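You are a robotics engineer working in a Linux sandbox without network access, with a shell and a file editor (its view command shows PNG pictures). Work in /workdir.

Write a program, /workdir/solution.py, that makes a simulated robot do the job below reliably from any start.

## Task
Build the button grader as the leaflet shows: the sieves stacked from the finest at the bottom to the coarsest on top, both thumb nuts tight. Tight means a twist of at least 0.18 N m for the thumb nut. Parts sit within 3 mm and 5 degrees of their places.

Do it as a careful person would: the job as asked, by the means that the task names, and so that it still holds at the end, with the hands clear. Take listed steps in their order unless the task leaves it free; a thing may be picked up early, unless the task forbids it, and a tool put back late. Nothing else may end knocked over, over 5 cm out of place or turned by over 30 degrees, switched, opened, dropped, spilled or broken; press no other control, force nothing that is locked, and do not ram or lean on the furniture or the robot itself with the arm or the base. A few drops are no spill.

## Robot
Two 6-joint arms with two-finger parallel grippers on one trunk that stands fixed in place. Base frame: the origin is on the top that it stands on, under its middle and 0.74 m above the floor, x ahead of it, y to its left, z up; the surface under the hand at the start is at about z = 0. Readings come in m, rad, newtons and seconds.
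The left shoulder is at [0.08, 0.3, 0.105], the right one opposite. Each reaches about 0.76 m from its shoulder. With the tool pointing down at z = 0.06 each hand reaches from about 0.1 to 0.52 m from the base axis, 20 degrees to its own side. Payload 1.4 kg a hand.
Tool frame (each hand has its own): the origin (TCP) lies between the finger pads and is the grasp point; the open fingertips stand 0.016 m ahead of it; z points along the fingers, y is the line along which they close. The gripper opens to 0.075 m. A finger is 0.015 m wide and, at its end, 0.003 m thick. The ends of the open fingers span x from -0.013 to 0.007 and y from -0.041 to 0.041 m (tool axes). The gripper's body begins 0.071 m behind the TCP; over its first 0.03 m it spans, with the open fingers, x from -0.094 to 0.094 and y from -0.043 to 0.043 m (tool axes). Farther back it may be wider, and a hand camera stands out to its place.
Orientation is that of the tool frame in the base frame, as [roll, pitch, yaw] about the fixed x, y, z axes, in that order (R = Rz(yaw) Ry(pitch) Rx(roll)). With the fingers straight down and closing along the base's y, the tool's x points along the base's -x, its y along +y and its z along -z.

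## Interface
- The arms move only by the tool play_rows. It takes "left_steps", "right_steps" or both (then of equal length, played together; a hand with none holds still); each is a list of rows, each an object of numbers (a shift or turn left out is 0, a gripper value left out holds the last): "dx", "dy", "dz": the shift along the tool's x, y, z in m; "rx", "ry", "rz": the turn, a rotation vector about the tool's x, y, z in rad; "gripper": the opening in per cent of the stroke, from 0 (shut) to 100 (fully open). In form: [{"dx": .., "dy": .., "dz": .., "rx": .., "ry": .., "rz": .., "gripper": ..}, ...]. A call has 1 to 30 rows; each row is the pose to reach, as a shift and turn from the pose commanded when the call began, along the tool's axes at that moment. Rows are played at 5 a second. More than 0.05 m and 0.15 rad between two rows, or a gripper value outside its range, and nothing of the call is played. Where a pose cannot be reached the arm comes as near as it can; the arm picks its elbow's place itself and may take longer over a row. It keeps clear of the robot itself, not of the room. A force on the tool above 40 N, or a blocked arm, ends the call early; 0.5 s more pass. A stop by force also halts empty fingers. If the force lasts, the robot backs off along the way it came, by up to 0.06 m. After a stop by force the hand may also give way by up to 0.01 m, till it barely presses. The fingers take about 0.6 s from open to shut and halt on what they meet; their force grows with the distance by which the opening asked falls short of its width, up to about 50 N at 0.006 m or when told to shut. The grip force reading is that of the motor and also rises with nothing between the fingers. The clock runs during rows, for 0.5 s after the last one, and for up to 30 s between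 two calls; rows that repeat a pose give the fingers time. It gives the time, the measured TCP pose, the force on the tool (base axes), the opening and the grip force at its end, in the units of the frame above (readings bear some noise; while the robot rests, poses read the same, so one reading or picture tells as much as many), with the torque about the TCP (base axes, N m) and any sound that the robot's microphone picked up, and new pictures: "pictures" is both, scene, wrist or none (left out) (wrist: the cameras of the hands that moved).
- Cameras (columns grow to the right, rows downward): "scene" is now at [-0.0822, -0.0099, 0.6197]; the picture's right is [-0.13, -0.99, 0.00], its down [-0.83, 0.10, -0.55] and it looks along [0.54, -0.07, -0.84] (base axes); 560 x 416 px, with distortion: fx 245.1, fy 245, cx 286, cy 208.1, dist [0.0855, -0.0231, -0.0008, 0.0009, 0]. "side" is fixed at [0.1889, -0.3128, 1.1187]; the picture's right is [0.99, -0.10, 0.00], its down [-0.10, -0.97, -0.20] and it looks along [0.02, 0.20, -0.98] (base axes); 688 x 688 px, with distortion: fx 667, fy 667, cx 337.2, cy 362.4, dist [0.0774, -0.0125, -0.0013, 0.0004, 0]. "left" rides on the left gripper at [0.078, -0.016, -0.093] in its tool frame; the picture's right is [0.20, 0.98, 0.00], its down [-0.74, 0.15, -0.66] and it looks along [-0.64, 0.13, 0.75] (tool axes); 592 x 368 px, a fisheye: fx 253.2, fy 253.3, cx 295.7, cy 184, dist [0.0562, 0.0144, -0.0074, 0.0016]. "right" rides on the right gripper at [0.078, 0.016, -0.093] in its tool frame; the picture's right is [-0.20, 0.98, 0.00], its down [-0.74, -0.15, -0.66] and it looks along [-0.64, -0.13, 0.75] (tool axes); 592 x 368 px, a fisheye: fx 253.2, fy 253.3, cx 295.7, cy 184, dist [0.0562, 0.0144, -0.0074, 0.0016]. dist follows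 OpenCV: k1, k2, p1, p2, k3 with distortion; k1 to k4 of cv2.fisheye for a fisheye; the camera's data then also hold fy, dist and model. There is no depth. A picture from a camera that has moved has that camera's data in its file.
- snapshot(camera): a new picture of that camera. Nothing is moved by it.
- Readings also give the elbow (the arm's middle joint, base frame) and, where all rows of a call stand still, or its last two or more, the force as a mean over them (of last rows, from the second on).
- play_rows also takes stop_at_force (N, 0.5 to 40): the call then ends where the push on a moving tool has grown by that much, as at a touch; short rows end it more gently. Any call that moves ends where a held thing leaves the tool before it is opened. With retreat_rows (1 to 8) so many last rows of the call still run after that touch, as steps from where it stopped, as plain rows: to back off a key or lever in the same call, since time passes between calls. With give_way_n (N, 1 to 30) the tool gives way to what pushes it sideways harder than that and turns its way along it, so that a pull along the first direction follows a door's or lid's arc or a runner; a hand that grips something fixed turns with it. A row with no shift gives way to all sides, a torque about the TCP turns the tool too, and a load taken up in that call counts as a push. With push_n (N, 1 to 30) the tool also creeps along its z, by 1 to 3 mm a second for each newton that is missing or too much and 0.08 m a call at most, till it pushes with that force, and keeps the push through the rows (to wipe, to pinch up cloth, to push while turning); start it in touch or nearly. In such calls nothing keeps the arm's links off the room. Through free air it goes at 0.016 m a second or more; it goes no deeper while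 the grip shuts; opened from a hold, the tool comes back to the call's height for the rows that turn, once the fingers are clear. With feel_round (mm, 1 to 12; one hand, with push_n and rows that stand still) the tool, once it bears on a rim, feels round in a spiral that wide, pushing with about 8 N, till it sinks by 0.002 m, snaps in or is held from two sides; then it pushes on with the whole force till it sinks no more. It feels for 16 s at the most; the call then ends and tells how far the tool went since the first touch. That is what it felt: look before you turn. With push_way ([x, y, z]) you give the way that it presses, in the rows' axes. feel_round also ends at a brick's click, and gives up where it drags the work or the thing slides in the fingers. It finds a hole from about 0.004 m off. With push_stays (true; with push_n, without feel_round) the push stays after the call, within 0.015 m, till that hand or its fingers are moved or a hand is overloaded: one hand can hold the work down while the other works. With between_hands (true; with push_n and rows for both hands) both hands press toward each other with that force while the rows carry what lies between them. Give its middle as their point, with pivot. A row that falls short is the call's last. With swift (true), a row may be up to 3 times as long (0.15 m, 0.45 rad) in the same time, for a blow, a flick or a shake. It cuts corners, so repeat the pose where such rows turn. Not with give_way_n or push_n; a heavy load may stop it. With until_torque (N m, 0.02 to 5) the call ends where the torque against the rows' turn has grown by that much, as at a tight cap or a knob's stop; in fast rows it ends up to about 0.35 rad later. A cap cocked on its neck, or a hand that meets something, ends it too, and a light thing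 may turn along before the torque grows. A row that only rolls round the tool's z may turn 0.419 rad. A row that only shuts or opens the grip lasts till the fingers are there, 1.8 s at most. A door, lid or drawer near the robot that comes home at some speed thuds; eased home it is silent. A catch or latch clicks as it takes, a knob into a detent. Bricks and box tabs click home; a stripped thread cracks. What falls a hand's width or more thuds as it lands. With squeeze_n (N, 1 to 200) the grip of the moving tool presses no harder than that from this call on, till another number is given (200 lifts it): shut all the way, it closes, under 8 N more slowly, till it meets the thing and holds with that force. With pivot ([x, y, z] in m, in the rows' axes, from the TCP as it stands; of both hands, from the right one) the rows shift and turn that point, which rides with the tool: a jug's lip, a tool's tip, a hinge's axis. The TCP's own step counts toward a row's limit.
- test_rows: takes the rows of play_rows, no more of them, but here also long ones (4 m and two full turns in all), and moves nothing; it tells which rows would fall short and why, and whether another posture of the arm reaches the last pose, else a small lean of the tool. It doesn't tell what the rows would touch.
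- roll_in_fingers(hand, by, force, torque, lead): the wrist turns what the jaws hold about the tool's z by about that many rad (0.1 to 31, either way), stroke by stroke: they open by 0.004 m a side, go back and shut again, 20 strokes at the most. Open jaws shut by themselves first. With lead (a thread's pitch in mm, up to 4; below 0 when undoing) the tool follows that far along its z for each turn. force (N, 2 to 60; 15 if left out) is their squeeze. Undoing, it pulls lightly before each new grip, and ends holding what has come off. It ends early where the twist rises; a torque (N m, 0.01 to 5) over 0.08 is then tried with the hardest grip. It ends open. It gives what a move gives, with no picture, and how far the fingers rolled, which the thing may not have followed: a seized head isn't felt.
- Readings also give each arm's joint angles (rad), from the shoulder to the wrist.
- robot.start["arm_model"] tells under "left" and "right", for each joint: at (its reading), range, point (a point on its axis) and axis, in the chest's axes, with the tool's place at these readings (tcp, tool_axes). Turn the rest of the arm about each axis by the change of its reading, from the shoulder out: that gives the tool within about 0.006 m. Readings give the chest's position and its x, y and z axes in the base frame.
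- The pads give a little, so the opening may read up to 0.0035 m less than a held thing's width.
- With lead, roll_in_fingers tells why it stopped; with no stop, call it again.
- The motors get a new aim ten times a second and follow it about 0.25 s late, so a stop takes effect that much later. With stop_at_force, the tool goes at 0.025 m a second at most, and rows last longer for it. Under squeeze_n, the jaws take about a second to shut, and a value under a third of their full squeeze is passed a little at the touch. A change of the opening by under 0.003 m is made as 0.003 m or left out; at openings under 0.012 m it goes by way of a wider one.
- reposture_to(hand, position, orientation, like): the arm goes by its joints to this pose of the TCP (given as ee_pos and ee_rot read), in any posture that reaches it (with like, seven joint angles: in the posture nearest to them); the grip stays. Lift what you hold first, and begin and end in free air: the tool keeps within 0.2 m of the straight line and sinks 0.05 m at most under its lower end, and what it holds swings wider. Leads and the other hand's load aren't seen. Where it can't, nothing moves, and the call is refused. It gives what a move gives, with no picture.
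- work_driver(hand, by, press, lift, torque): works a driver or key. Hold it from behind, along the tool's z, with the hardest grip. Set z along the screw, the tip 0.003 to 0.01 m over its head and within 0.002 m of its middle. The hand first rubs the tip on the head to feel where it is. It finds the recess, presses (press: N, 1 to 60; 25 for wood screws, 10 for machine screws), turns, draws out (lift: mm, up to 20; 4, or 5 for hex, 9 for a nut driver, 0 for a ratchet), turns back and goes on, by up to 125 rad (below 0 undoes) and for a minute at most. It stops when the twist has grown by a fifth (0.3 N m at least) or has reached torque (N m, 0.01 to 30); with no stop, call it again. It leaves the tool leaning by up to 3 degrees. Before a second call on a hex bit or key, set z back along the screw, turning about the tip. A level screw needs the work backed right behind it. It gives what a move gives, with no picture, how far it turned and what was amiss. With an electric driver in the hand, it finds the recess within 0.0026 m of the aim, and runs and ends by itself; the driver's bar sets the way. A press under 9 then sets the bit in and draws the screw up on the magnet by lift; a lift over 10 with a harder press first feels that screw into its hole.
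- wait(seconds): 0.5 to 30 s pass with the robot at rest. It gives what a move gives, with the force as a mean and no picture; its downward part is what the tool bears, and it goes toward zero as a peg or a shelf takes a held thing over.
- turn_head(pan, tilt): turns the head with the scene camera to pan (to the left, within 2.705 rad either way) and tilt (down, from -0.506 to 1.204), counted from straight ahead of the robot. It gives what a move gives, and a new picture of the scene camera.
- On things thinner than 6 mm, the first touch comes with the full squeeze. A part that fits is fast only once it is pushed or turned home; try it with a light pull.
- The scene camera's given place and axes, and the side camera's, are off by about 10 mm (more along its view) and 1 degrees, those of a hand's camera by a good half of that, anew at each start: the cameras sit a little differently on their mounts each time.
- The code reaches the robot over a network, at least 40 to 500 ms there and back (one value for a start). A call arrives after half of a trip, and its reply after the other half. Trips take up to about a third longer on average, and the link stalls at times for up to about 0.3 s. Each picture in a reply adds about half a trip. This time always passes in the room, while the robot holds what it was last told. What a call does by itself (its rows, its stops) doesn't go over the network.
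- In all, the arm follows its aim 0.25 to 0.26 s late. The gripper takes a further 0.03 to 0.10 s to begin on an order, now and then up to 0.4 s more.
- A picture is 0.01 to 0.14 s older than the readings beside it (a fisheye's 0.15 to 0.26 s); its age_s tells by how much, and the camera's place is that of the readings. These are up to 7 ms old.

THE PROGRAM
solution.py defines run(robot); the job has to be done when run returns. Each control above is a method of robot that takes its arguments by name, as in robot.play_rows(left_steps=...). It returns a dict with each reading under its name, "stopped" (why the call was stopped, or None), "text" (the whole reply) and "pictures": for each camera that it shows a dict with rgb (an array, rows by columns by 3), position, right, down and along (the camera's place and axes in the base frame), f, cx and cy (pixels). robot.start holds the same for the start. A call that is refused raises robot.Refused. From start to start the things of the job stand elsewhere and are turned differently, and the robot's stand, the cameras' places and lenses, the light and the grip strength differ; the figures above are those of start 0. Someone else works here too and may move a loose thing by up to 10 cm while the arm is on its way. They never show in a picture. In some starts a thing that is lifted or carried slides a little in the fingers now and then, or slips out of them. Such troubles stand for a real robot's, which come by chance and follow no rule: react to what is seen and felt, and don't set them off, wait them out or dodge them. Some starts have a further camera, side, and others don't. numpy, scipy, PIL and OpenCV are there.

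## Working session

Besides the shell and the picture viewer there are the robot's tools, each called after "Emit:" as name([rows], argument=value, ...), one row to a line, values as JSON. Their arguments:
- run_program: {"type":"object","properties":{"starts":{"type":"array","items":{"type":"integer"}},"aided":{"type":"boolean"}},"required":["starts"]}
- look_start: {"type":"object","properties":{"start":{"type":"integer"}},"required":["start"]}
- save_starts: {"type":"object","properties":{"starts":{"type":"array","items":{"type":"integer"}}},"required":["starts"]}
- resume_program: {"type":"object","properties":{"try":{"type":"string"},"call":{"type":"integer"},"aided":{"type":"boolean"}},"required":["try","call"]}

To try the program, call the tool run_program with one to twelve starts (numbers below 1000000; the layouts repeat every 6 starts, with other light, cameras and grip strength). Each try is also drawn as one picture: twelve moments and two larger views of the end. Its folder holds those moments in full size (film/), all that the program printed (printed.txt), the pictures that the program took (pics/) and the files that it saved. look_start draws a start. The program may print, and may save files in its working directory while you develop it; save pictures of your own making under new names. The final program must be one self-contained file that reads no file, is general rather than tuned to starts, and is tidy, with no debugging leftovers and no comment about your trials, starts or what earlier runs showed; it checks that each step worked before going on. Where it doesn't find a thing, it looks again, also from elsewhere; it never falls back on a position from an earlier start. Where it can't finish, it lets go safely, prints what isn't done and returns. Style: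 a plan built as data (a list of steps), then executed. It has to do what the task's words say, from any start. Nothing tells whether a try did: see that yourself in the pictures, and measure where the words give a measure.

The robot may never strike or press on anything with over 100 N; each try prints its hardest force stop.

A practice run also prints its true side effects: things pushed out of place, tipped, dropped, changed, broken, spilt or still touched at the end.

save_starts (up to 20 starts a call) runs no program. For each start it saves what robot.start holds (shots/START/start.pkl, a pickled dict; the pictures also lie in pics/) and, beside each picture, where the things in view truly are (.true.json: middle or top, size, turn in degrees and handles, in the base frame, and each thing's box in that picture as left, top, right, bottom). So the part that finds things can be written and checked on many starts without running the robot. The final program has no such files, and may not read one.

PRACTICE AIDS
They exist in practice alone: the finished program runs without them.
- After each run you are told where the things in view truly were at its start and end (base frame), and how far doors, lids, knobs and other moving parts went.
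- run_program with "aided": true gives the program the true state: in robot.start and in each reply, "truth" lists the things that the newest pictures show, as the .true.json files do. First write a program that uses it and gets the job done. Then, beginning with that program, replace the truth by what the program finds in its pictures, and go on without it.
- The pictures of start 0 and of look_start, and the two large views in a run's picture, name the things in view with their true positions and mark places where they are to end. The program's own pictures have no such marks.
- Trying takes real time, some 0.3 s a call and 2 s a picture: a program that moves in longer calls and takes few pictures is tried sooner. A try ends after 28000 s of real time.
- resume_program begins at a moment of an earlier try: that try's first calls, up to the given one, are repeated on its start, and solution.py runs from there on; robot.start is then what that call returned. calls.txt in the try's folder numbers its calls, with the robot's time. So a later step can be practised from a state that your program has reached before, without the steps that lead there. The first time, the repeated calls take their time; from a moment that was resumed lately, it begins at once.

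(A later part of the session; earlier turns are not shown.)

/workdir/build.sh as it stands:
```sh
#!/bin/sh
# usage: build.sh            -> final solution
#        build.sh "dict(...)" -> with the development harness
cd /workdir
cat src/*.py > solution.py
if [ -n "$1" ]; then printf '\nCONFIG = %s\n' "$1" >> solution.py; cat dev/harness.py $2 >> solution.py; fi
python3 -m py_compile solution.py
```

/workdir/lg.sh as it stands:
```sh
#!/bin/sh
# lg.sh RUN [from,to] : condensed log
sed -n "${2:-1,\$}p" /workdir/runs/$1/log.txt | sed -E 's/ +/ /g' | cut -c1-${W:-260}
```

```bash
cd /workdir && cat src/f_space.py src/b_arm.py
```

```text
# ---------------------------------------------------------------- keeping clear

FINGER_BALLS = np.array([(x, thick / 2, z, r) for z, thick, r, xs in (
    (13, 3, 3, (-1.5, 4)), (7, 4, 3.5, (-8, -2, 4)), (-2, 6, 4.5, (-16, -7, 3)), (-13, 8, 5.5, (-26, -17, -8, 2)),
    (-27, 13, 8, (-36, -25, -13, -1)), (-43, 20, 11, (-55, -38, -21, -4)), (-61, 25, 13, (-84, -65, -46, -26, -6)))
    for x in xs]) * MM
GRIPPER_BALLS = np.array([(x, y, -82, 14) for x in (-83, -58, -31, -5) for y in (-30, 0, 30)]
                         + [(-44, 0, z, 31) for z in (-112, -137, -162, -187)] + [(-82, 0, -102, 16)]
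                         + [(x, -x / 6, -124, 9) for x in (-5, 13, 31, 49, 67)] + [(92, -16, -117, 21)]) * MM
ARM_BALLS = slice(0, 21)
LEVERS = np.array([0.35, 0.35, 0.3, 0.2, 0.2, 0.1])
LEAFLET_SIDE = 0.42


def arm_balls(chain):
    """Balls round an arm's links at its reference posture: the link of each, its centre and its radius."""
    foot, shoulder, elbow, wrist, swivel, _ = chain.points
    forearm, pitch, ahead = unit(wrist - elbow), chain.axes[2], chain.axes[4]
    crook = elbow + 0.06 * (0.24 * forearm + 0.97 * np.cross(forearm, pitch))
    return ([(0, foot * (1, 1, 0) + 0.03 * UP, 0.05), (0, shoulder, 0.055)]
            + [(1, p, 0.037) for p in between(shoulder, elbow, 7)[1:-1]] + [(1, elbow, 0.055)]
            + [(2, p, 0.036) for p in between(crook, wrist, 9)[:-1]] + [(2, wrist, 0.042)]
            + [(3, (wrist + swivel) / 2, 0.036), (3, swivel + 0.01 * ahead, 0.036), (3, swivel + 0.036 * ahead, 0.038),
               (4, swivel - 0.04 * ahead, 0.036)])


def balls(arm, q, opening):
    """Centres of the balls round an arm and its hand, for each posture, and their radii."""
    links, centres, radii = map(np.array, zip(*arm_balls(arm.chain)))
    finger = FINGER_BALLS + (0, opening / 2, 0, 0)
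    hand = np.vstack([finger, finger * (1, -1, 1, 1), GRIPPER_BALLS * (1, arm.side, 1, 1)])
    links = np.r_[links, np.full(len(hand), 5)]
    centres = np.vstack([centres, apply(arm.chain.tool, hand[:, :3])])
    frames = arm.chain.links(q)[:, links]
    return np.einsum("nkab,kb->nka", frames[..., :3, :3], centres) + frames[..., :3, 3], np.r_[radii, hand[:, 3]]


class Space:
    """Tells how near an arm comes to anything, and finds ways round."""

    MARGIN = 20 * MM
    WALL_X = 0.7
    POLE = [((0.0, 0.0, 0.0), 0.055)] + [(p, 0.04) for p in between((0, 0, 0.05), (-0.07, 0, 0.65), 14)]

    def __init__(self, scene):
        self.scene = scene
        self.random = np.random.default_rng(0)

    def body(self, arm, q, opening):
        """The balls round an arm and round what it holds."""
        centres, radii = balls(arm, q, opening)
        if arm.held:
            points = apply(arm.held.local, arm.held.shape.corners[::1 + len(arm.held.shape.corners) // 90])
            T = arm.chain.forward(np.atleast_2d(q))
            centres = np.hstack([centres, np.einsum("nab,kb->nka", T[:, :3, :3], points) + T[:, None, :3, 3]])
            radii = np.r_[radii, np.full(len(points), 3 * MM)]
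        return centres, radii

    def gauge(self, arm, q, opening, ignore=None, alone=False):
        """For each posture: the least gap to anything, and how far out the arm leans toward the leaflet's side.

        At a part that is to be gripped, the fingertips may come close to the table or plate under it."""
        centres, radii = balls(arm, q, opening) if ignore else self.body(arm, q, opening)
        centres, radii = centres[:, 2:], radii[2:]
        x, z, tips = centres[..., 0], centres[..., 2], self.MARGIN * (radii < 6 * MM) * bool(ignore)
        gaps = np.minimum(z + tips, self.WALL_X - x)
        for thing in self.scene.placed():
            if thing is not ignore and not isinstance(thing.parent, Hand):
                local = apply(inverse(thing.pose), centres)
                if ignore and ignore.propped and thing is self.scene.base:
                    local[..., 2] += tips * (z < 30 * MM)
                near = (norm(local[..., :2]) < thing.shape.radius + 0.09) & (local[..., 2] < thing.shape.height + 0.09)
                gaps[near] = np.minimum(gaps[near], thing.shape.distance(local[near]))
        fixed = [np.r_[centre, radius] for centre, radius in self.POLE]
        for hand in self.scene.hands.values():
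            if hand.arm is not arm:
                others, sizes = self.body(hand.arm, hand.arm.rest if alone else hand.arm.joints, hand.arm.opening)
                fixed += list(np.c_[others[0], np.maximum(sizes, 12 * MM) + 12 * MM][(sizes > 8 * MM) | (np.arange(len(sizes)) % 4 == 0)])
        fixed = np.array(fixed)
        gaps = np.minimum(gaps, (cdist(centres.reshape(-1, 3), fixed[:, :3]) - fixed[:, 3]).min(1).reshape(gaps.shape))
        outer = centres[:, ARM_BALLS.stop - 2:]
        gaps[:, ARM_BALLS.stop - 2:] = np.minimum(gaps[:, ARM_BALLS.stop - 2:], np.hypot(
            norm(outer[..., :2] - arm.chain.foot), np.maximum(outer[..., 2] - 0.11, 0)) - 0.055)
        gaps[:, ARM_BALLS.stop - 2:] = np.minimum(gaps[:, ARM_BALLS.stop - 2:], norm(outer[:, :, None] - centres[:, None, :4]).min(2) - 0.04)
        return (gaps - radii).min(1), np.where(z - radii < 0.29, x + radii - 0.6 * z, 0).max(1)

    def sprouts(self, arm, nodes, goals):
        """A short step from each posture: toward its goal, upward, or by chance, mostly without turning the tool."""
        count = len(nodes)
        kind = self.random.uniform(size=(count, 1))
        shift = unit(self.random.normal(size=(count, 3)) + 6 * UP * (kind < 0.45)) * self.random.uniform(0.015, 0.05, (count, 1))
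        spin = self.random.normal(0, (0.05, 0.05, 0.15), (count, 3)) * (self.random.uniform(size=(count, 1)) < 0.5)
        steps = np.linalg.solve(arm.chain.jacobian(nodes)[1], np.hstack([shift, spin])[..., None])[..., 0]
        steps = np.where(kind < 0.2, goals - nodes, steps)
        steps = steps / np.maximum(1, norm(steps * LEVERS) / 0.07)[:, None]
        return np.clip(nodes + steps, np.minimum(nodes, arm.chain.low + arm.error + 4 * DEG),
                       np.maximum(nodes, arm.chain.high + arm.error - 4 * DEG))

    def route(self, arm, goal, opening):
        """A joint path from where the arm is to a posture, with as wide a margin as can be had."""
        for rounds, margin in ((16, self.MARGIN), (30, 0.7 * self.MARGIN), (60, 0.5 * self.MARGIN)):
            path = self.search(arm, np.array([arm.joints, goal]), opening, rounds, margin)
            if path:
                return path
        raise Trouble(f"there is no clear way for the {arm.name} hand")

    def search(self, arm, ends, opening, rounds, margin):
        """Grow a tree of free postures from each end till the two can be joined."""
        gaps, leans = self.gauge(arm, ends, opening)

        def free(q):
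            gap, lean = self.gauge(arm, q, opening)
            needed = np.minimum(margin, (np.minimum(gaps - 2 * MM, 0.7 * margin) + 0.05 * cdist(q * LEVERS, ends * LEVERS)).min(1))
            return (gap > needed) & (lean < max(LEAFLET_SIDE, leans.max() + 0.01))

        def passable(a, b):
            way = between(a, b, int(3 + norm((a - b) * LEVERS) / 0.012))
            return free(way[2::4]).all() and free(way).all()

        def shortened(path):
            if len(path) == 1:
                return []
            far = next(k for k in range(len(path) - 1, 0, -1) if k == 1 or passable(path[0], path[k]))
            return [path[far]] + shortened(path[far:])

        def branch(k):
            return [nodes[k]] + (branch(parents[k]) if k > 1 else [])

        nodes, parents, sides, tries = ends, np.arange(2), np.arange(2), np.zeros(2)
        for _ in range(rounds):
            apart = cdist(nodes * LEVERS, nodes * LEVERS) + 9 * (sides[:, None] == sides)
            for _ in range(min(4, len(nodes) - 1)):
                a, b = np.unravel_index((apart * (1 + tries[:, None] + tries)).argmin(), apart.shape)
                if passable(nodes[a], nodes[b]):
                    return shortened((branch(a)[::-1] + branch(b))[::1 - 2 * sides[a]])
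                tries[[a, b]] += 1
            places = arm.chain.forward(nodes)[:, :3, 3]
            chance = np.exp(-apart.min(1) / 0.15) / (cdist(places, places) < 0.03).sum(1) ** 3.0
            picks = self.random.choice(len(nodes), 40, p=chance / np.bincount(sides, chance)[sides] / 2)
            new = self.sprouts(arm, nodes[picks], nodes[apart[picks].argmin(1)])
            for share in (1.0, 0.33, 0.67):
                sound = free(share * new + (1 - share) * nodes[picks]) if len(new) else slice(None)
                picks, new = picks[sound], new[sound]
            nodes, parents, sides = np.vstack([nodes, new]), np.r_[parents, picks], np.r_[sides, sides[picks]]
            tries = np.r_[tries, np.zeros(len(new))]
        return None

    def merit(self, arm, poses, opening, ignore=None, alone=False, outmost=LEAFLET_SIDE):
        """How good tool poses are for working: at most 2, and below 0 where the arm cannot be."""
        if not len(poses):
            return np.zeros(0)
        q, room = arm.reach(np.array(poses))
        merit, able = np.full(len(q), -1.0), room > 2.5 * DEG
        if able.any():
            gap, lean = self.gauge(arm, q[able], opening, ignore, alone)
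            worth = np.sqrt(np.clip(gap / self.MARGIN, 0, 1)) + np.sqrt(np.minimum(room[able] / (15 * DEG), 1))
            merit[able] = np.where(gap > 3 * MM, worth / (1 + np.maximum(lean - outmost, 0) / 0.03), -1.0)
        return merit


# ---------------------------------------------------------------- the arms

JOINTS = [0, 1, 3, 4, 5, 6]
FRICTION_LAG = np.array([0.4, 0.85, 0.95, 1.3, 1.05, 0.7]) * DEG
BACKLASH = np.array([0.17, 0.0, 0.0, 0.0, 0.0, 0.0]) * DEG
SCATTER = np.array([0.2, 0.2, 0.45, 0.1, 0.1, 0.1]) * DEG
FULL_OPENING = 0.075


class Chain:
    """Kinematics of one arm, for many postures at once."""

    def __init__(self, model, chest):
        self.home = np.array(model["at"])[JOINTS]
        self.low, self.high = np.array(model["range"])[JOINTS].T
        self.points = apply(chest, np.array(model["point"])[JOINTS])
        self.axes = unit(np.array(model["axis"])[JOINTS] @ chest[:3, :3].T)
        self.tool = chest @ pose(model["tcp"], nearest_rotation(np.array(model["tool_axes"]).T))
        self.cross = np.array([np.cross(np.eye(3), a) for a in self.axes])
        self.foot = self.points[0, :2]

    def links(self, q):
        q = np.atleast_2d(q) - self.home
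        frames, T = [], np.eye(4)
        for j, K in enumerate(self.cross):
            R = np.eye(3) + np.sin(q[:, j, None, None]) * K + (1 - np.cos(q[:, j, None, None])) * (K @ K)
            step = np.zeros((len(q), 4, 4))
            step[:, :3, :3], step[:, :3, 3], step[:, 3, 3] = R, self.points[j] - R @ self.points[j], 1
            T = T @ step
            frames.append(T)
        return np.stack(frames, 1)

    def forward(self, q):
        T = self.links(q)[:, 5] @ self.tool
        return T[0] if np.ndim(q) == 1 else T

    def jacobian(self, q):
        """Tool poses, and the TCP's shift and turn (base axes) per joint."""
        L = self.links(q)
        T = L[:, 5] @ self.tool
        axes = np.einsum("njab,jb->nja", L[:, :, :3, :3], self.axes)
        points = np.einsum("njab,jb->nja", L[:, :, :3, :3], self.points) + L[:, :, :3, 3]
        return T, np.concatenate([np.cross(axes, T[:, None, :3, 3] - points), axes], 2).transpose(0, 2, 1)

    def seed(self, T):
        away = T[:, :2, 3] - self.foot
        heading = np.arctan2(away[:, 1], away[:, 0])
        q = np.tile([0.0, 0.2, 1.5, 1.1, np.pi / 2, 0.0], (len(T), 1))
        q[:, 0] = heading * np.sign(self.axes[0, 2])
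        roll = wrap(heading_of(T) - heading)
        q[:, 5] = np.clip(roll * np.sign(self.axes[5, 2]), -2.0, 2.0)
        return q

    def solve(self, targets, seed=None):
        """Joint angles for tool poses, and how far inside the joints' ranges each lies (below 0: out of reach)."""
        T = np.reshape(targets, (-1, 4, 4))
        q = self.seed(T) if seed is None else np.tile(seed, (len(T), 1))
        weight = np.r_[1, 1, 1, 0.25, 0.25, 0.25]
        for _ in range(25):
            F, J = self.jacobian(q)
            error = np.hstack([T[:, :3, 3] - F[:, :3, 3], turn_of(T[:, :3, :3] @ F[:, :3, :3].transpose(0, 2, 1))])
            error, J = error * weight, J * weight[:, None]
            if np.abs(error).max() < 1e-6:
                break
            Jt = J.transpose(0, 2, 1)
            step = np.linalg.solve(Jt @ J + 1e-5 * np.eye(6), Jt @ error[..., None])[..., 0]
            q = np.clip(q + step / np.maximum(1, np.abs(step).max(1, keepdims=True) / 0.4), self.low - 0.3, self.high + 0.3)
        room = np.where(norm(error) < 2e-4, np.minimum(q - self.low, self.high - q).min(1), -1.0)
        return (q[0], room[0]) if np.ndim(targets) == 2 else (q, room)


class Arm:
    """One arm: its readings, its calibration, and rows that make up for the joints' friction."""

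    def __init__(self, name, start):
        self.name = name
        self.side = 1 if name == "left" else -1
        self.chain = Chain(start["arm_model"][name], pose(start["chest position"], np.array(start["chest axes"]).T))
        self.offset = np.zeros(6)
        self.play = np.zeros(6)
        self.slack = np.zeros(6)
        self.lag = np.zeros(6)
        self.way = np.zeros(6)
        self.vigour = np.ones((2, 6))
        along, right = unit(np.array([-0.643, 0.133 * self.side, 0.754])), np.array([0.203 * self.side, 0.979, 0.0])
        self.mount = pose((0.0775, -0.016 * self.side, -0.0935),
                          nearest_rotation(np.column_stack([right, np.cross(along, right), along])))
        self.rest = self.chain.solve(tool_pose(np.r_[self.chain.foot + (0.2, 0.15 * self.side), 0.24], 0.6 * self.side, 30 * DEG))[0]
        self.held = None
        self.motors = None
        self.read(start)

    def read(self, reply):
        name = self.name
        T = pose(reply[name + "_ee_pos"], Rotation.from_euler("xyz", reply[name + "_ee_rot"]).as_matrix())
        self.motors = self.chain.solve(T, np.array(reply[name + "_joint angles"])[JOINTS])[0]
        self.opening = reply[name + "_opening"]
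        self.force = np.array(reply[name + "_wrist_force"])
        self.torque = np.array(reply[name + "_torque"])

    @property
    def error(self):
        return self.offset + self.play + self.slack

    @property
    def joints(self):
        return self.motors + self.error

    @property
    def tool(self):
        return self.chain.forward(self.joints)

    def reach(self, targets, near=False):
        """True joint angles for tool poses, and the room that the motors have left there."""
        q, room = self.chain.solve(targets, self.joints if near else None)
        motors = q - self.error
        return q, np.where(room > -1, np.minimum(motors - self.chain.low, self.chain.high - motors).min(-1), -1.0)

    def arc(self):
        """The shoulder or the elbow, whichever lowers the tool more steeply: its turn and the tool's shift for each metre up."""
        J = self.chain.jacobian(self.joints)[1][0]
        joint = min((1, 2), key=lambda j: norm(J[:2, j]) / abs(J[2, j]) + 0.1 * j)
        return np.eye(6)[joint] / J[2, joint], J[:3, joint] / J[2, joint]

    def miss(self, target, point):
        """The way from a point of the tool to its target, and each joint's effect on that point.

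        Height is counted along the arc, on which the tool sinks most truly, and lean about the held part's axes."""
        T, J = (a[0] for a in self.chain.jacobian(self.joints))
        J[:3] += np.cross(J[3:].T, T[:3, :3] @ point).T
        axes = np.eye(6)
        axes[:2, 2] = -self.arc()[1][:2]
        if self.held:
            axes[3:, 3:] = turn((0, 0, -yaw_of(self.held.pose)))
        return axes @ miss_of(T, target, point), axes @ J

    def aims(self, path):
        """Motor aims that lead each joint along the path by its backlash and its friction lag."""
        aims, lag, slack, last = [], self.lag, self.slack, self.joints
        for q in path:
            way = np.where(np.abs(q - last) > 0.06 * DEG, np.sign(q - last), 0)
            lag = np.where(way == 0, lag, way * np.maximum(FRICTION_LAG, way * lag))
            slack = np.where(way == 0, slack, -way * BACKLASH)
            last = np.where(way == 0, last, q)
            aims.append(np.clip(last - self.offset - self.play - slack + lag, self.chain.low + 0.002, self.chain.high - 0.002))
        return np.array(aims)

    def arrive(self, path):
        """Note the way in which each joint has last run on a path through free air."""
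        for q in path:
            self.way = np.where(np.abs(path[-1] - q) > 1.5 * DEG, np.sign(path[-1] - q), self.way)
        self.slack = np.where(self.way == 0, self.slack, -self.way * BACKLASH)
        self.vigour = np.where(self.way == 0, self.vigour, 0.6 * self.vigour + 0.4)

    def recentre(self):
        """At rest after such a path each joint trails by its friction; any more is sag, which is discounted bit by bit."""
        excess = np.abs(self.way) * self.lag - self.way * FRICTION_LAG
        self.lag = self.lag - excess + 0.8 * np.clip(excess, -0.9 * DEG, 0.9 * DEG)

    def rows(self, aims, opening):
        start = inverse(self.chain.forward(self.motors + self.lag))
        rows = [dict(zip(("dx", "dy", "dz", "rx", "ry", "rz"), map(float, twist_of(start @ T))))
                for T in self.chain.forward(aims)]
        return rows if opening is None else [dict(row, gripper=float(100 * opening / FULL_OPENING)) for row in rows]

    def spans(self, path):
        """The length of each leg of a joint path, in rows at full speed."""
        T = self.chain.forward(np.asarray(path))
        angles = norm(turn_of(T[1:, :3, :3] @ T[:-1, :3, :3].transpose(0, 2, 1)))
        return np.max([norm(np.diff(T[:, :3, 3], axis=0)) / 0.032, angles / 0.095,
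                       np.abs(np.diff(path, axis=0)).max(1) / 0.12], axis=0)

    def timed(self, path, speed=1.0):
        """A joint path cut into rows, eased in and out."""
        path = np.vstack([self.joints, path])
        fine = np.vstack([between(a, b, 9)[:-1] for a, b in zip(path, path[1:])] + [path[-1]])
        length = np.r_[0, np.cumsum(self.spans(fine) + 1e-9)] / speed
        count = int(np.ceil(length[-1] + min(2.0, 2 * length[-1])))
        pace = np.minimum(1.0, (1 + np.minimum(np.arange(count), np.arange(count)[::-1])) / 3)
        at = np.cumsum(pace) / pace.sum() * length[-1]
        return np.stack([np.interp(at, length, fine[:, j]) for j in range(6)], 1)


class Body:
    """The robot: plays joint paths and keeps the readings."""

    def __init__(self, robot):
        self.robot = robot
        self.arms = {name: Arm(name, robot.start) for name in HANDS}
        self.on_move = None
        self.stopped = None

    def take(self, reply, aims=None):
        self.stopped = reply.get("stopped") or next((reply[key] for key in reply if "out of reach" in key), None)
        for name, arm in self.arms.items():
            if name + "_ee_pos" not in reply:
                continue
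            before, aim = arm.motors, arm.motors + arm.lag
            arm.read(reply)
            travel, driven = np.abs(arm.motors - before), aims is not None and name in aims
            if driven:
                aim = aims[name][-1]
                travel = np.maximum(travel, np.ptp(aims[name], axis=0) - 3 * FRICTION_LAG)
            arm.lag = np.zeros(6) if driven and self.stopped else aim - arm.motors
            arm.slack = np.clip(arm.slack + before - arm.motors, -BACKLASH, BACKLASH)
            if not driven:
                arm.recentre()
            arm.way = np.zeros(6)
            if self.on_move:
                self.on_move(arm, travel)
        return reply

    def send(self, arm, rows, aims, **options):
        self.take(self.robot.play_rows(**{arm.name + "_steps": rows}, **options), {arm.name: aims})

    def play(self, arm, aims, opening=None, **options):
        """Play motor aims in as many calls as they need."""
        aims = np.vstack([arm.motors + arm.lag, aims])
        aims = np.vstack([between(a, b, int(2 + span / 1.45))[1:] for a, b, span in zip(aims, aims[1:], arm.spans(aims))])
        for part in np.array_split(aims, -(-len(aims) // 30)):
            self.send(arm, arm.rows(part, opening), part, **options)
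            if self.stopped:
                break

    def follow(self, arm, path, speed=1.0, opening=None, free=True, **options):
        steps = np.vstack([arm.joints, arm.timed(path, speed)])
        self.play(arm, arm.aims(steps[1:]), opening, **options)
        if free and not self.stopped:
            arm.arrive(steps)

    def grip(self, arm, opening, squeeze=200):
        """Unload all joints, then work the fingers."""
        aims = between(arm.motors + arm.lag, arm.motors, 4)[[1, 2, 3, 3, 3, 3]]
        self.send(arm, arm.rows(aims[:4], None) + arm.rows(aims[4:], opening), aims, squeeze_n=squeeze)

    def trace(self, arm, poses, speed=0.5, **options):
        """Move the tool through poses that lie close together."""
        path, room = arm.reach(np.array(poses), near=True)
        if room.min() < -2 * DEG:
            raise Trouble(f"the {arm.name} hand cannot reach that far")
        self.follow(arm, path, speed, **options)

    def line(self, arm, target, speed=0.5, **options):
        self.trace(arm, straight(arm.tool, target), speed, **options)

    def nudge(self, arm, target, point, within, vigour):
        """Jog the few joints that best cancel a small miss past their friction, and leave all joints unloaded."""
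        miss, J = arm.miss(target, point)
        miss, J, best = miss / within, J / within[:, None], (np.inf, np.zeros(6))
        least = np.minimum(arm.chain.low + FRICTION_LAG - arm.motors, 0)
        most = np.maximum(arm.chain.high - FRICTION_LAG - arm.motors, 0)
        for count in range(1, 7):
            for some in map(list, itertools.combinations(range(6), count)):
                step, doubt = np.zeros(6), (J[:, some] ** 2).sum(0)
                step[some] = np.linalg.solve(J[:, some].T @ J[:, some] + np.diag(0.03 * doubt), J[:, some].T @ miss)
                step = np.clip(step, least, most)
                cost = ((J @ step - miss) ** 2).sum() + 0.5 * doubt @ (SCATTER[some] ** 2 + 0.06 * step[some] ** 2)
                best = min(best, (cost, step), key=lambda b: b[0])
        way, start = np.sign(best[1]), arm.motors
        step = best[1] + np.abs(way) * (arm.slack + way * BACKLASH)
        size, used = np.abs(step) / FRICTION_LAG, np.array([way < 0, way > 0])
        jog = size + (vigour * used).sum(0) * np.interp(size, (0, 0.16, 0.7, 2.0), (1.4, 1.85, 1.85, 1.5))
        moves = way * FRICTION_LAG * np.array([0 * size, jog, size + np.clip(size - 1, 0, 1), size])
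        self.play(arm, np.clip(start + moves, arm.chain.low, arm.chain.high))
        moved = (arm.motors - start) * way / FRICTION_LAG
        return vigour + used * (0.3 * np.clip(size - moved, -1.0, 0.6) + 0.12 * (moved < 0.25 * size))

    def settle(self, arm, target, within, tries=5, point=(0, 0, 0), free=True):
        """Nudge until a point of the tool rests at its target; in free air, learn how hard each joint needs to be jogged."""
        point, vigour = np.array(point, float), arm.vigour
        for _ in range(tries):
            if close(arm.miss(target, point)[0], within):
                return
            vigour = np.clip(self.nudge(arm, target, point, within, vigour), 0.6, 2.4 if free else np.maximum(arm.vigour, 1.6))
            if free:
                arm.vigour = vigour
```

```bash
cd /workdir && W=230 ./lg.sh 029_start19 | awk -F'[][ ]' '$2>=754 && $2<=970' | cut -c1-230
```

```text
[754 1324s] Trying to start the left nut: dropped on purpose.
[757 1329s] look left base:0.60 yellow:0.55 left nut:0.96 | base [-3.8 -6.7 0.7] tilt 0.2/0 yaw -1.3; left nut [-2.5 -6.5 -0.9] tilt 1.7/0;
[757 1329s] chose 4.42 left 135.0 [-8.8 0.0 17.6 0.0 0.0 0.0]
[760 1334s] look left base:0.64 yellow:0.54 left nut:1.00 | base [-4.2 -6.7 0.7] tilt 0.2/0 yaw -1.2; left nut [-3.6 -5.2 -0.1] tilt 0.6/0;
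[763 1339s] look left base:0.61 left nut:0.96 | base [-4.3 -6.8 0.7] tilt 0.2/0 yaw -1.1; left nut [-4.6 -4.6 0.1] tilt 0.2/0;
[766 1343s] look left base:0.72 left nut:0.95 | base [-4.5 -6.6 0.7] tilt 0.2/0 yaw -1.1; left nut [-4.1 -4.8 -0.7] tilt 0.7/0;
[771 1351s] look left base:0.61 yellow:0.55 orange:0.55 left nut:0.90 | left nut [-3.3 -5.3 -0.2] tilt 1.6/2; base [-4.6 -6.6 0.7] tilt 0.2/0 yaw -1.0;
[774 1360s] look left base:0.79 orange:0.59 red:0.47 left nut:1.00 | left nut [-2.6 -6.7 -1.8] tilt 0.6/1; base [-4.6 -6.5 0.7] tilt 0.2/0 yaw -0.9;
[777 1368s] look right base:0.89 left washer:0.55 | left nut [-2.7 -6.1 -1.3] tilt 0.8/2; base [-4.5 -6.6 0.7] tilt 0.2/0 yaw -1.0;
[781 1372s] look left right base:0.84 orange:0.58 left nut:0.99 | left nut [-2.7 -6.9 -1.6] tilt 0.7/2; base [-4.4 -6.4 0.7] tilt 0.2/0 yaw -1.0;
[781 1372s] hover [ 1.6 -0.0 1.5 -0.5 0.8 0.5]
[785 1376s] look left right base:0.92 orange:0.58 left nut:1.00 | left nut [-2.7 -6.5 -1.6] tilt 1.0/1; base [-4.3 -6.6 0.7] tilt 0.2/0 yaw -1.0;
[785 1376s] hover [ 0.7 0.1 0.5 -0.6 1.1 0.4]
[790 1390s] look left base:0.88 green:0.47 blue:0.51 orange:0.53 red:0.50 bar:0.54 left nut:0.91 | left nut [-2.4 -5.6 -0.7] tilt 0.7/0; base [-4.0 -6.4 0.7] tilt 0.2/0 yaw -1.2;
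[790 1390s] started [ 0.5 1.6 -0.6 0.5 -0.7 -58.5] 0.75
[793 1395s] look left base:0.90 blue:0.50 orange:0.51 red:0.57 bar:0.58 left nut:1.00 | base [-3.9 -6.3 0.7] tilt 0.2/0 yaw -1.2; left nut [-2.2 -6.9 -1.0] tilt 1.6/0;
[793 1395s] sits [ 0.2 -0.2 -0.9] 1.41 -0.51 1.0
[794 1397s] STEP 15 start the right nut t=1397 pics=66 cpu=47 real=667
[794 1397s] chose 5.57 right 140.0 [-8.1 0.0 18.4 0.0 0.0 0.0]
[798 1408s] look right right nut:1.00 | base [-3.9 -6.6 0.7] tilt 0.2/0 yaw -1.2; right nut [-16.5 -10.0 -0.5] tilt 0.1/0;
[801 1411s] look right right nut:1.00 | base [-3.8 -6.5 0.7] tilt 0.2/0 yaw -1.2; right nut [-16.7 -9.6 -0.5] tilt 0.1/0;
[804 1414s] look right right nut:0.99 | base [-3.8 -6.5 0.7] tilt 0.2/0 yaw -1.2; right nut [-16.4 -8.6 -0.5] tilt 0.1/0;
[809 1422s] look right right nut:1.00 | right nut [-14.2 -9.2 -0.4] tilt 0.8/1; base [-3.8 -6.5 0.7] tilt 0.2/0 yaw -1.2;
[813 1436s] Trying to start the right nut: dropped on purpose.
[816 1440s] look right base:0.80 right nut:0.00 | base [-4.4 -6.7 0.7] tilt 0.2/0 yaw -1.4;
[821 1455s] look left base:0.79 right nut:0.00 | base [-4.6 -6.3 0.7] tilt 0.3/0 yaw -1.5;
[823 1457s] look scene base:0.88 left washer:0.00 right nut:0.00 | base [-4.9 -6.6 0.7] tilt 0.3/0 yaw -1.5;
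[826 1464s] look left base:0.67 yellow:0.54 blue:0.49 right nut:0.00 | base [-4.8 -6.6 0.7] tilt 0.3/0 yaw -1.6;
[830 1478s] look right base:0.75 yellow:0.56 right nut:0.00 | base [-5.2 -6.8 0.7] tilt 0.3/0 yaw -1.7;
[833 1483s] look left right nut:0.00 | base [-5.2 -6.8 0.7] tilt 0.3/0 yaw -1.7;
[836 1490s] look right base:0.91 right nut:0.00 | base [-5.1 -6.9 0.7] tilt 0.3/0 yaw -1.6;
[839 1495s] look left right nut:0.00 | base [-5.1 -6.9 0.7] tilt 0.3/0 yaw -1.6;
[842 1500s] look right right nut:0.00 | base [-5.1 -6.9 0.7] tilt 0.3/0 yaw -1.6;
[845 1507s] look left base:0.90 right nut:0.00 | base [-5.0 -6.9 0.7] tilt 0.3/0 yaw -1.7;
[849 1520s] look right base:0.72 white:0.56 right nut:0.00 | base [-5.1 -6.9 0.7] tilt 0.3/0 yaw -1.7;
[852 1525s] look left right nut:0.00 | base [-5.1 -6.9 0.7] tilt 0.3/0 yaw -1.7;
[855 1533s] look right base:1.00 right nut:0.88 | base [-5.5 -7.1 0.7] tilt 0.3/0 yaw -1.8; right nut [-12.1 -5.3 -0.6] tilt 0.0/180;
[855 1533s] chose 4.23 right 145.0 [-7.3 0.0 19.0 0.0 0.0 0.0]
[857 1542s] Trying to start the right nut: the right arm was stopped: row 18 (row 18: the arm would meet the robot's body; short by 0.005 m and 0.087 rad).
[857 1542s] chose 4.3 right 140.0 [-8.1 0.0 18.4 0.0 0.0 0.0]
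[858 1543s] Trying to start the right nut: the right arm was stopped: row 3 (row 3: the arm would meet the robot's body; short by 0.003 m and 0.07 rad).
[859 1545s] chose 4.34 right 145.0 [-7.3 0.0 19.0 0.0 0.0 0.0]
[862 1548s] look right base:0.85 blue:0.52 pan:0.60 right nut:0.97 | base [-5.2 -7.0 0.7] tilt 0.3/0 yaw -1.6; right nut [-9.8 -5.1 -0.5] tilt 0.0/180;
[865 1551s] look right base:0.83 pan:0.49 right nut:1.00 | base [-5.1 -7.0 0.7] tilt 0.3/0 yaw -1.5; right nut [-9.5 -5.0 -0.5] tilt 0.0/180;
[868 1554s] look right base:0.83 blue:0.60 right nut:0.97 | base [-5.0 -6.9 0.7] tilt 0.3/0 yaw -1.5; right nut [-9.3 -4.9 -0.5] tilt 0.0/180;
[875 1565s] Trying to start the right nut: the fingers missed the right nut.
[876 1566s] chose 4.59 right 140.0 [-8.1 0.0 18.4 0.0 0.0 0.0]
[879 1570s] look right right nut:0.97 | base [-5.0 -7.1 0.7] tilt 0.3/0 yaw -1.5; right nut [-8.2 -5.4 -0.5] tilt 0.0/180;
[882 1574s] look right right nut:0.99 | base [-5.1 -7.2 0.7] tilt 0.3/0 yaw -1.5; right nut [-8.8 -5.2 -0.5] tilt 0.0/180;
[885 1578s] look right base:0.59 pan:0.60 right nut:0.95 | base [-5.1 -7.2 0.7] tilt 0.3/0 yaw -1.4; right nut [-10.5 -5.6 -0.5] tilt 0.0/180;
[891 1587s] look right base:0.74 right nut:0.91 | right nut [-10.8 -4.8 -0.8] tilt 1.0/180; base [-5.1 -7.2 0.7] tilt 0.3/0 yaw -1.4;
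[894 1594s] look right base:0.82 bar:0.41 right nut:1.00 left washer:0.12 right washer:0.22 | right nut [-4.5 -4.3 1.1] tilt 1.3/177; base [-4.9 -7.3 0.7] tilt 0.3/0 yaw -1.4;
[897 1603s] look left base:0.95 orange:0.53 lid:0.60 left washer:0.56 | right nut [-5.0 -4.2 0.4] tilt 1.3/177; base [-4.5 -7.0 0.7] tilt 0.3/0 yaw -1.6;
[901 1606s] look right left base:0.93 white:0.59 orange:0.50 right nut:0.99 | right nut [-5.6 -7.4 0.2] tilt 3.5/177; base [-4.0 -6.8 0.7] tilt 0.3/0 yaw -1.6;
[901 1606s] hover [ 4.6 4.0 1.7 0.7 -3.4 -0.2]
[905 1611s] look right left base:0.93 blue:0.50 orange:0.52 right nut:0.99 | right nut [-5.6 -7.2 -0.1] tilt 1.0/179; base [-3.9 -6.6 0.7] tilt 0.3/0 yaw -1.6;
[905 1611s] hover [ 0.9 -0.4 -0.0 -0.3 0.9 0.4]
[910 1627s] look right base:0.90 orange:0.57 bar:0.39 lid:0.40 right nut:0.72 left washer:0.53 | right nut [-3.7 -6.7 -2.0] tilt 3.1/176; base [-3.3 -6.8 0.7] tilt 0.3/0 yaw -1.6;
[910 1627s] started [ 0.8 3.6 1.1 2.2 -2.4 -60.0] 3.05
[915 1641s] look left base:0.94 orange:0.51 lid:0.54 | right nut [-3.5 -5.3 -2.6] tilt 3.3/177; base [-3.2 -6.6 0.7] tilt 0.3/0 yaw -1.7;
[919 1644s] look right left base:0.95 blue:0.48 orange:0.54 right nut:0.97 | right nut [-5.2 -5.9 -0.9] tilt 0.7/179; base [-2.9 -6.4 0.7] tilt 0.3/0 yaw -1.7;
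[919 1644s] hover [ 2.5 -0.0 -1.2 0.6 -0.5 -0.3]
[923 1649s] look right left base:0.96 blue:0.45 orange:0.56 right nut:0.95 lid:0.60 | right nut [-5.4 -6.2 -0.3] tilt 1.1/179; base [-2.8 -6.3 0.7] tilt 0.3/0 yaw -1.7;
[923 1649s] hover [ 0.5 0.3 0.3 0.8 -0.8 -0.1]
[928 1664s] look right base:0.97 orange:0.57 bar:0.34 lid:0.39 right nut:0.79 left washer:0.57 | right nut [-2.1 -6.1 -2.1] tilt 0.3/179; base [-2.5 -6.5 0.7] tilt 0.3/0 yaw -1.7;
[928 1664s] started [ -0.6 4.6 1.0 0.1 -0.4 -59.0] 0.28
[933 1679s] look left base:0.95 orange:0.45 | right nut [-4.2 -4.2 -2.1] tilt 0.7/180; base [-2.4 -6.2 0.7] tilt 0.3/0 yaw -1.7;
[937 1682s] look right left base:0.94 blue:0.49 orange:0.54 right nut:0.96 | right nut [-4.2 -6.4 -0.6] tilt 1.0/179; base [-2.3 -6.2 0.7] tilt 0.3/0 yaw -1.7;
[937 1682s] hover [ 2.1 1.6 -0.5 0.3 -0.9 0.0]
[941 1686s] look right left base:0.97 green:0.47 blue:0.50 orange:0.57 right nut:0.96 lid:0.51 | right nut [-4.6 -5.9 -0.4] tilt 0.8/179; base [-2.2 -6.1 0.7] tilt 0.3/0 yaw -1.7;
[941 1686s] hover [-0.6 0.1 0.3 0.2 -0.7 0.1]
[946 1702s] look right base:0.93 bar:0.28 lid:0.43 right nut:0.79 left washer:0.58 | right nut [-2.9 -6.2 -1.8] tilt 1.2/179; base [-1.9 -6.2 0.7] tilt 0.3/0 yaw -1.7;
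[946 1702s] started [ 0.9 3.5 1.3 1.0 -0.0 -59.4] 1.16
[951 1716s] look left base:0.94 orange:0.59 | right nut [-4.5 -4.8 -2.3] tilt 1.4/179; base [-1.9 -6.0 0.7] tilt 0.3/0 yaw -1.7;
[955 1719s] look right left base:0.96 orange:0.48 right nut:0.96 lid:0.59 | right nut [-4.0 -5.6 -0.8] tilt 0.6/179; base [-1.7 -5.9 0.7] tilt 0.3/0 yaw -1.7;
[955 1719s] hover [ 3.8 1.2 -2.3 0.9 0.1 -0.3]
[960 1725s] look right left base:0.94 blue:0.46 orange:0.54 right nut:0.96 | right nut [-3.7 -5.5 -0.1] tilt 0.8/179; base [-1.7 -5.8 0.7] tilt 0.3/0 yaw -1.8;
[960 1725s] hover [-0.2 -0.1 1.0 0.4 -0.7 0.4]
[965 1741s] look right base:0.96 orange:0.54 bar:0.36 lid:0.43 right nut:0.88 left washer:0.60 | right nut [-1.5 -6.2 -1.9] tilt 1.0/179; base [-1.4 -6.0 0.7] tilt 0.3/0 yaw -1.7;
[965 1741s] started [ 1.0 3.2 1.2 0.7 -0.8 -60.1] 0.99
[967 1747s] Trying to start the right nut: the right nut does not catch its thread.
```

View /workdir/runs/029_start19/film.png

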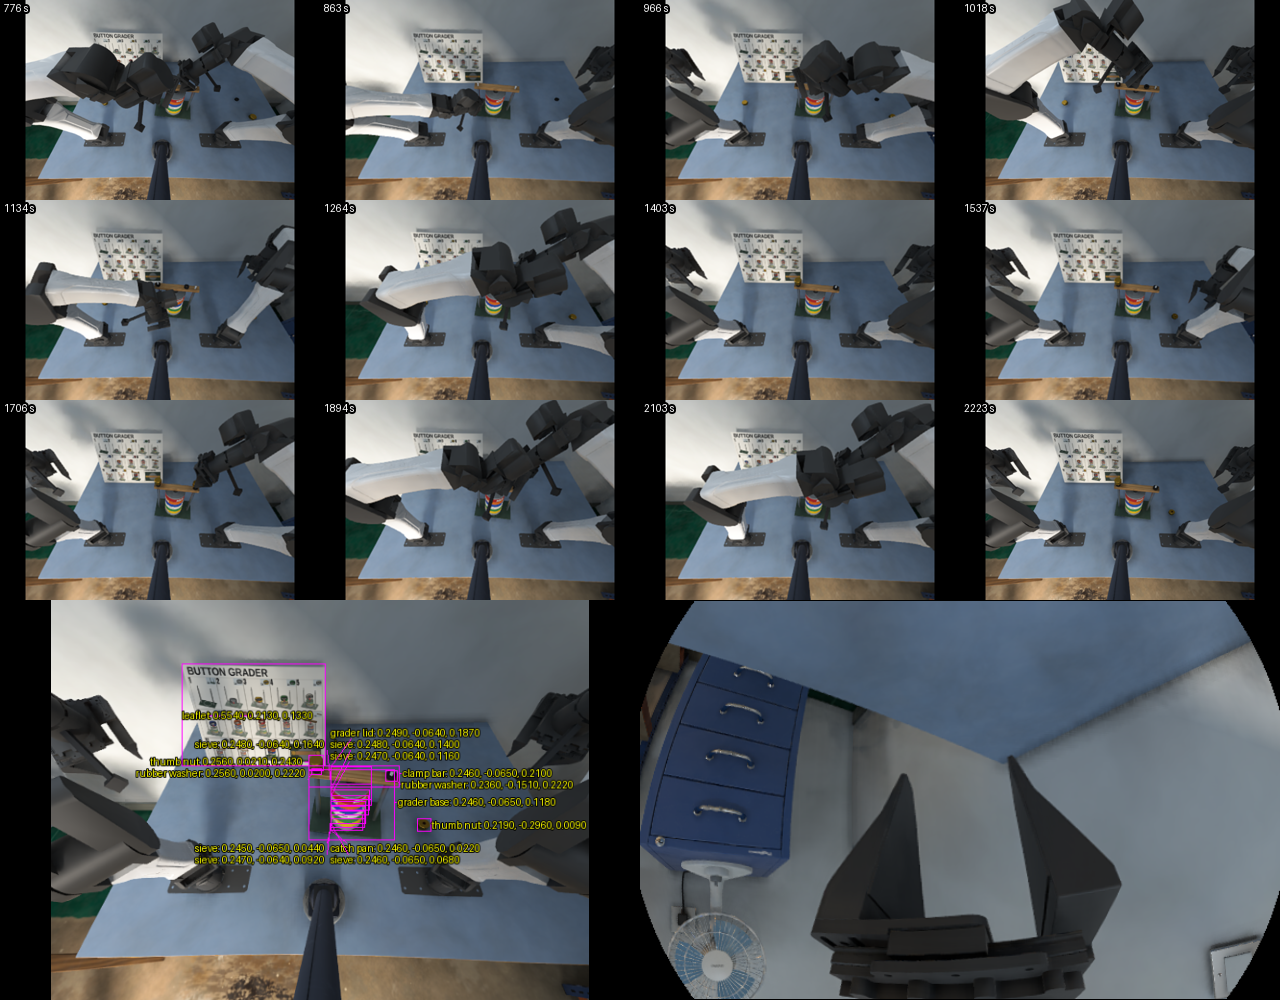

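```bash
cd /workdir
./build.sh "dict()" && df -h /workdir | tail -1 && du -sh runs
```

```text
/dev/vda        252G  1.9G   80G   3% /
346M	runs
```

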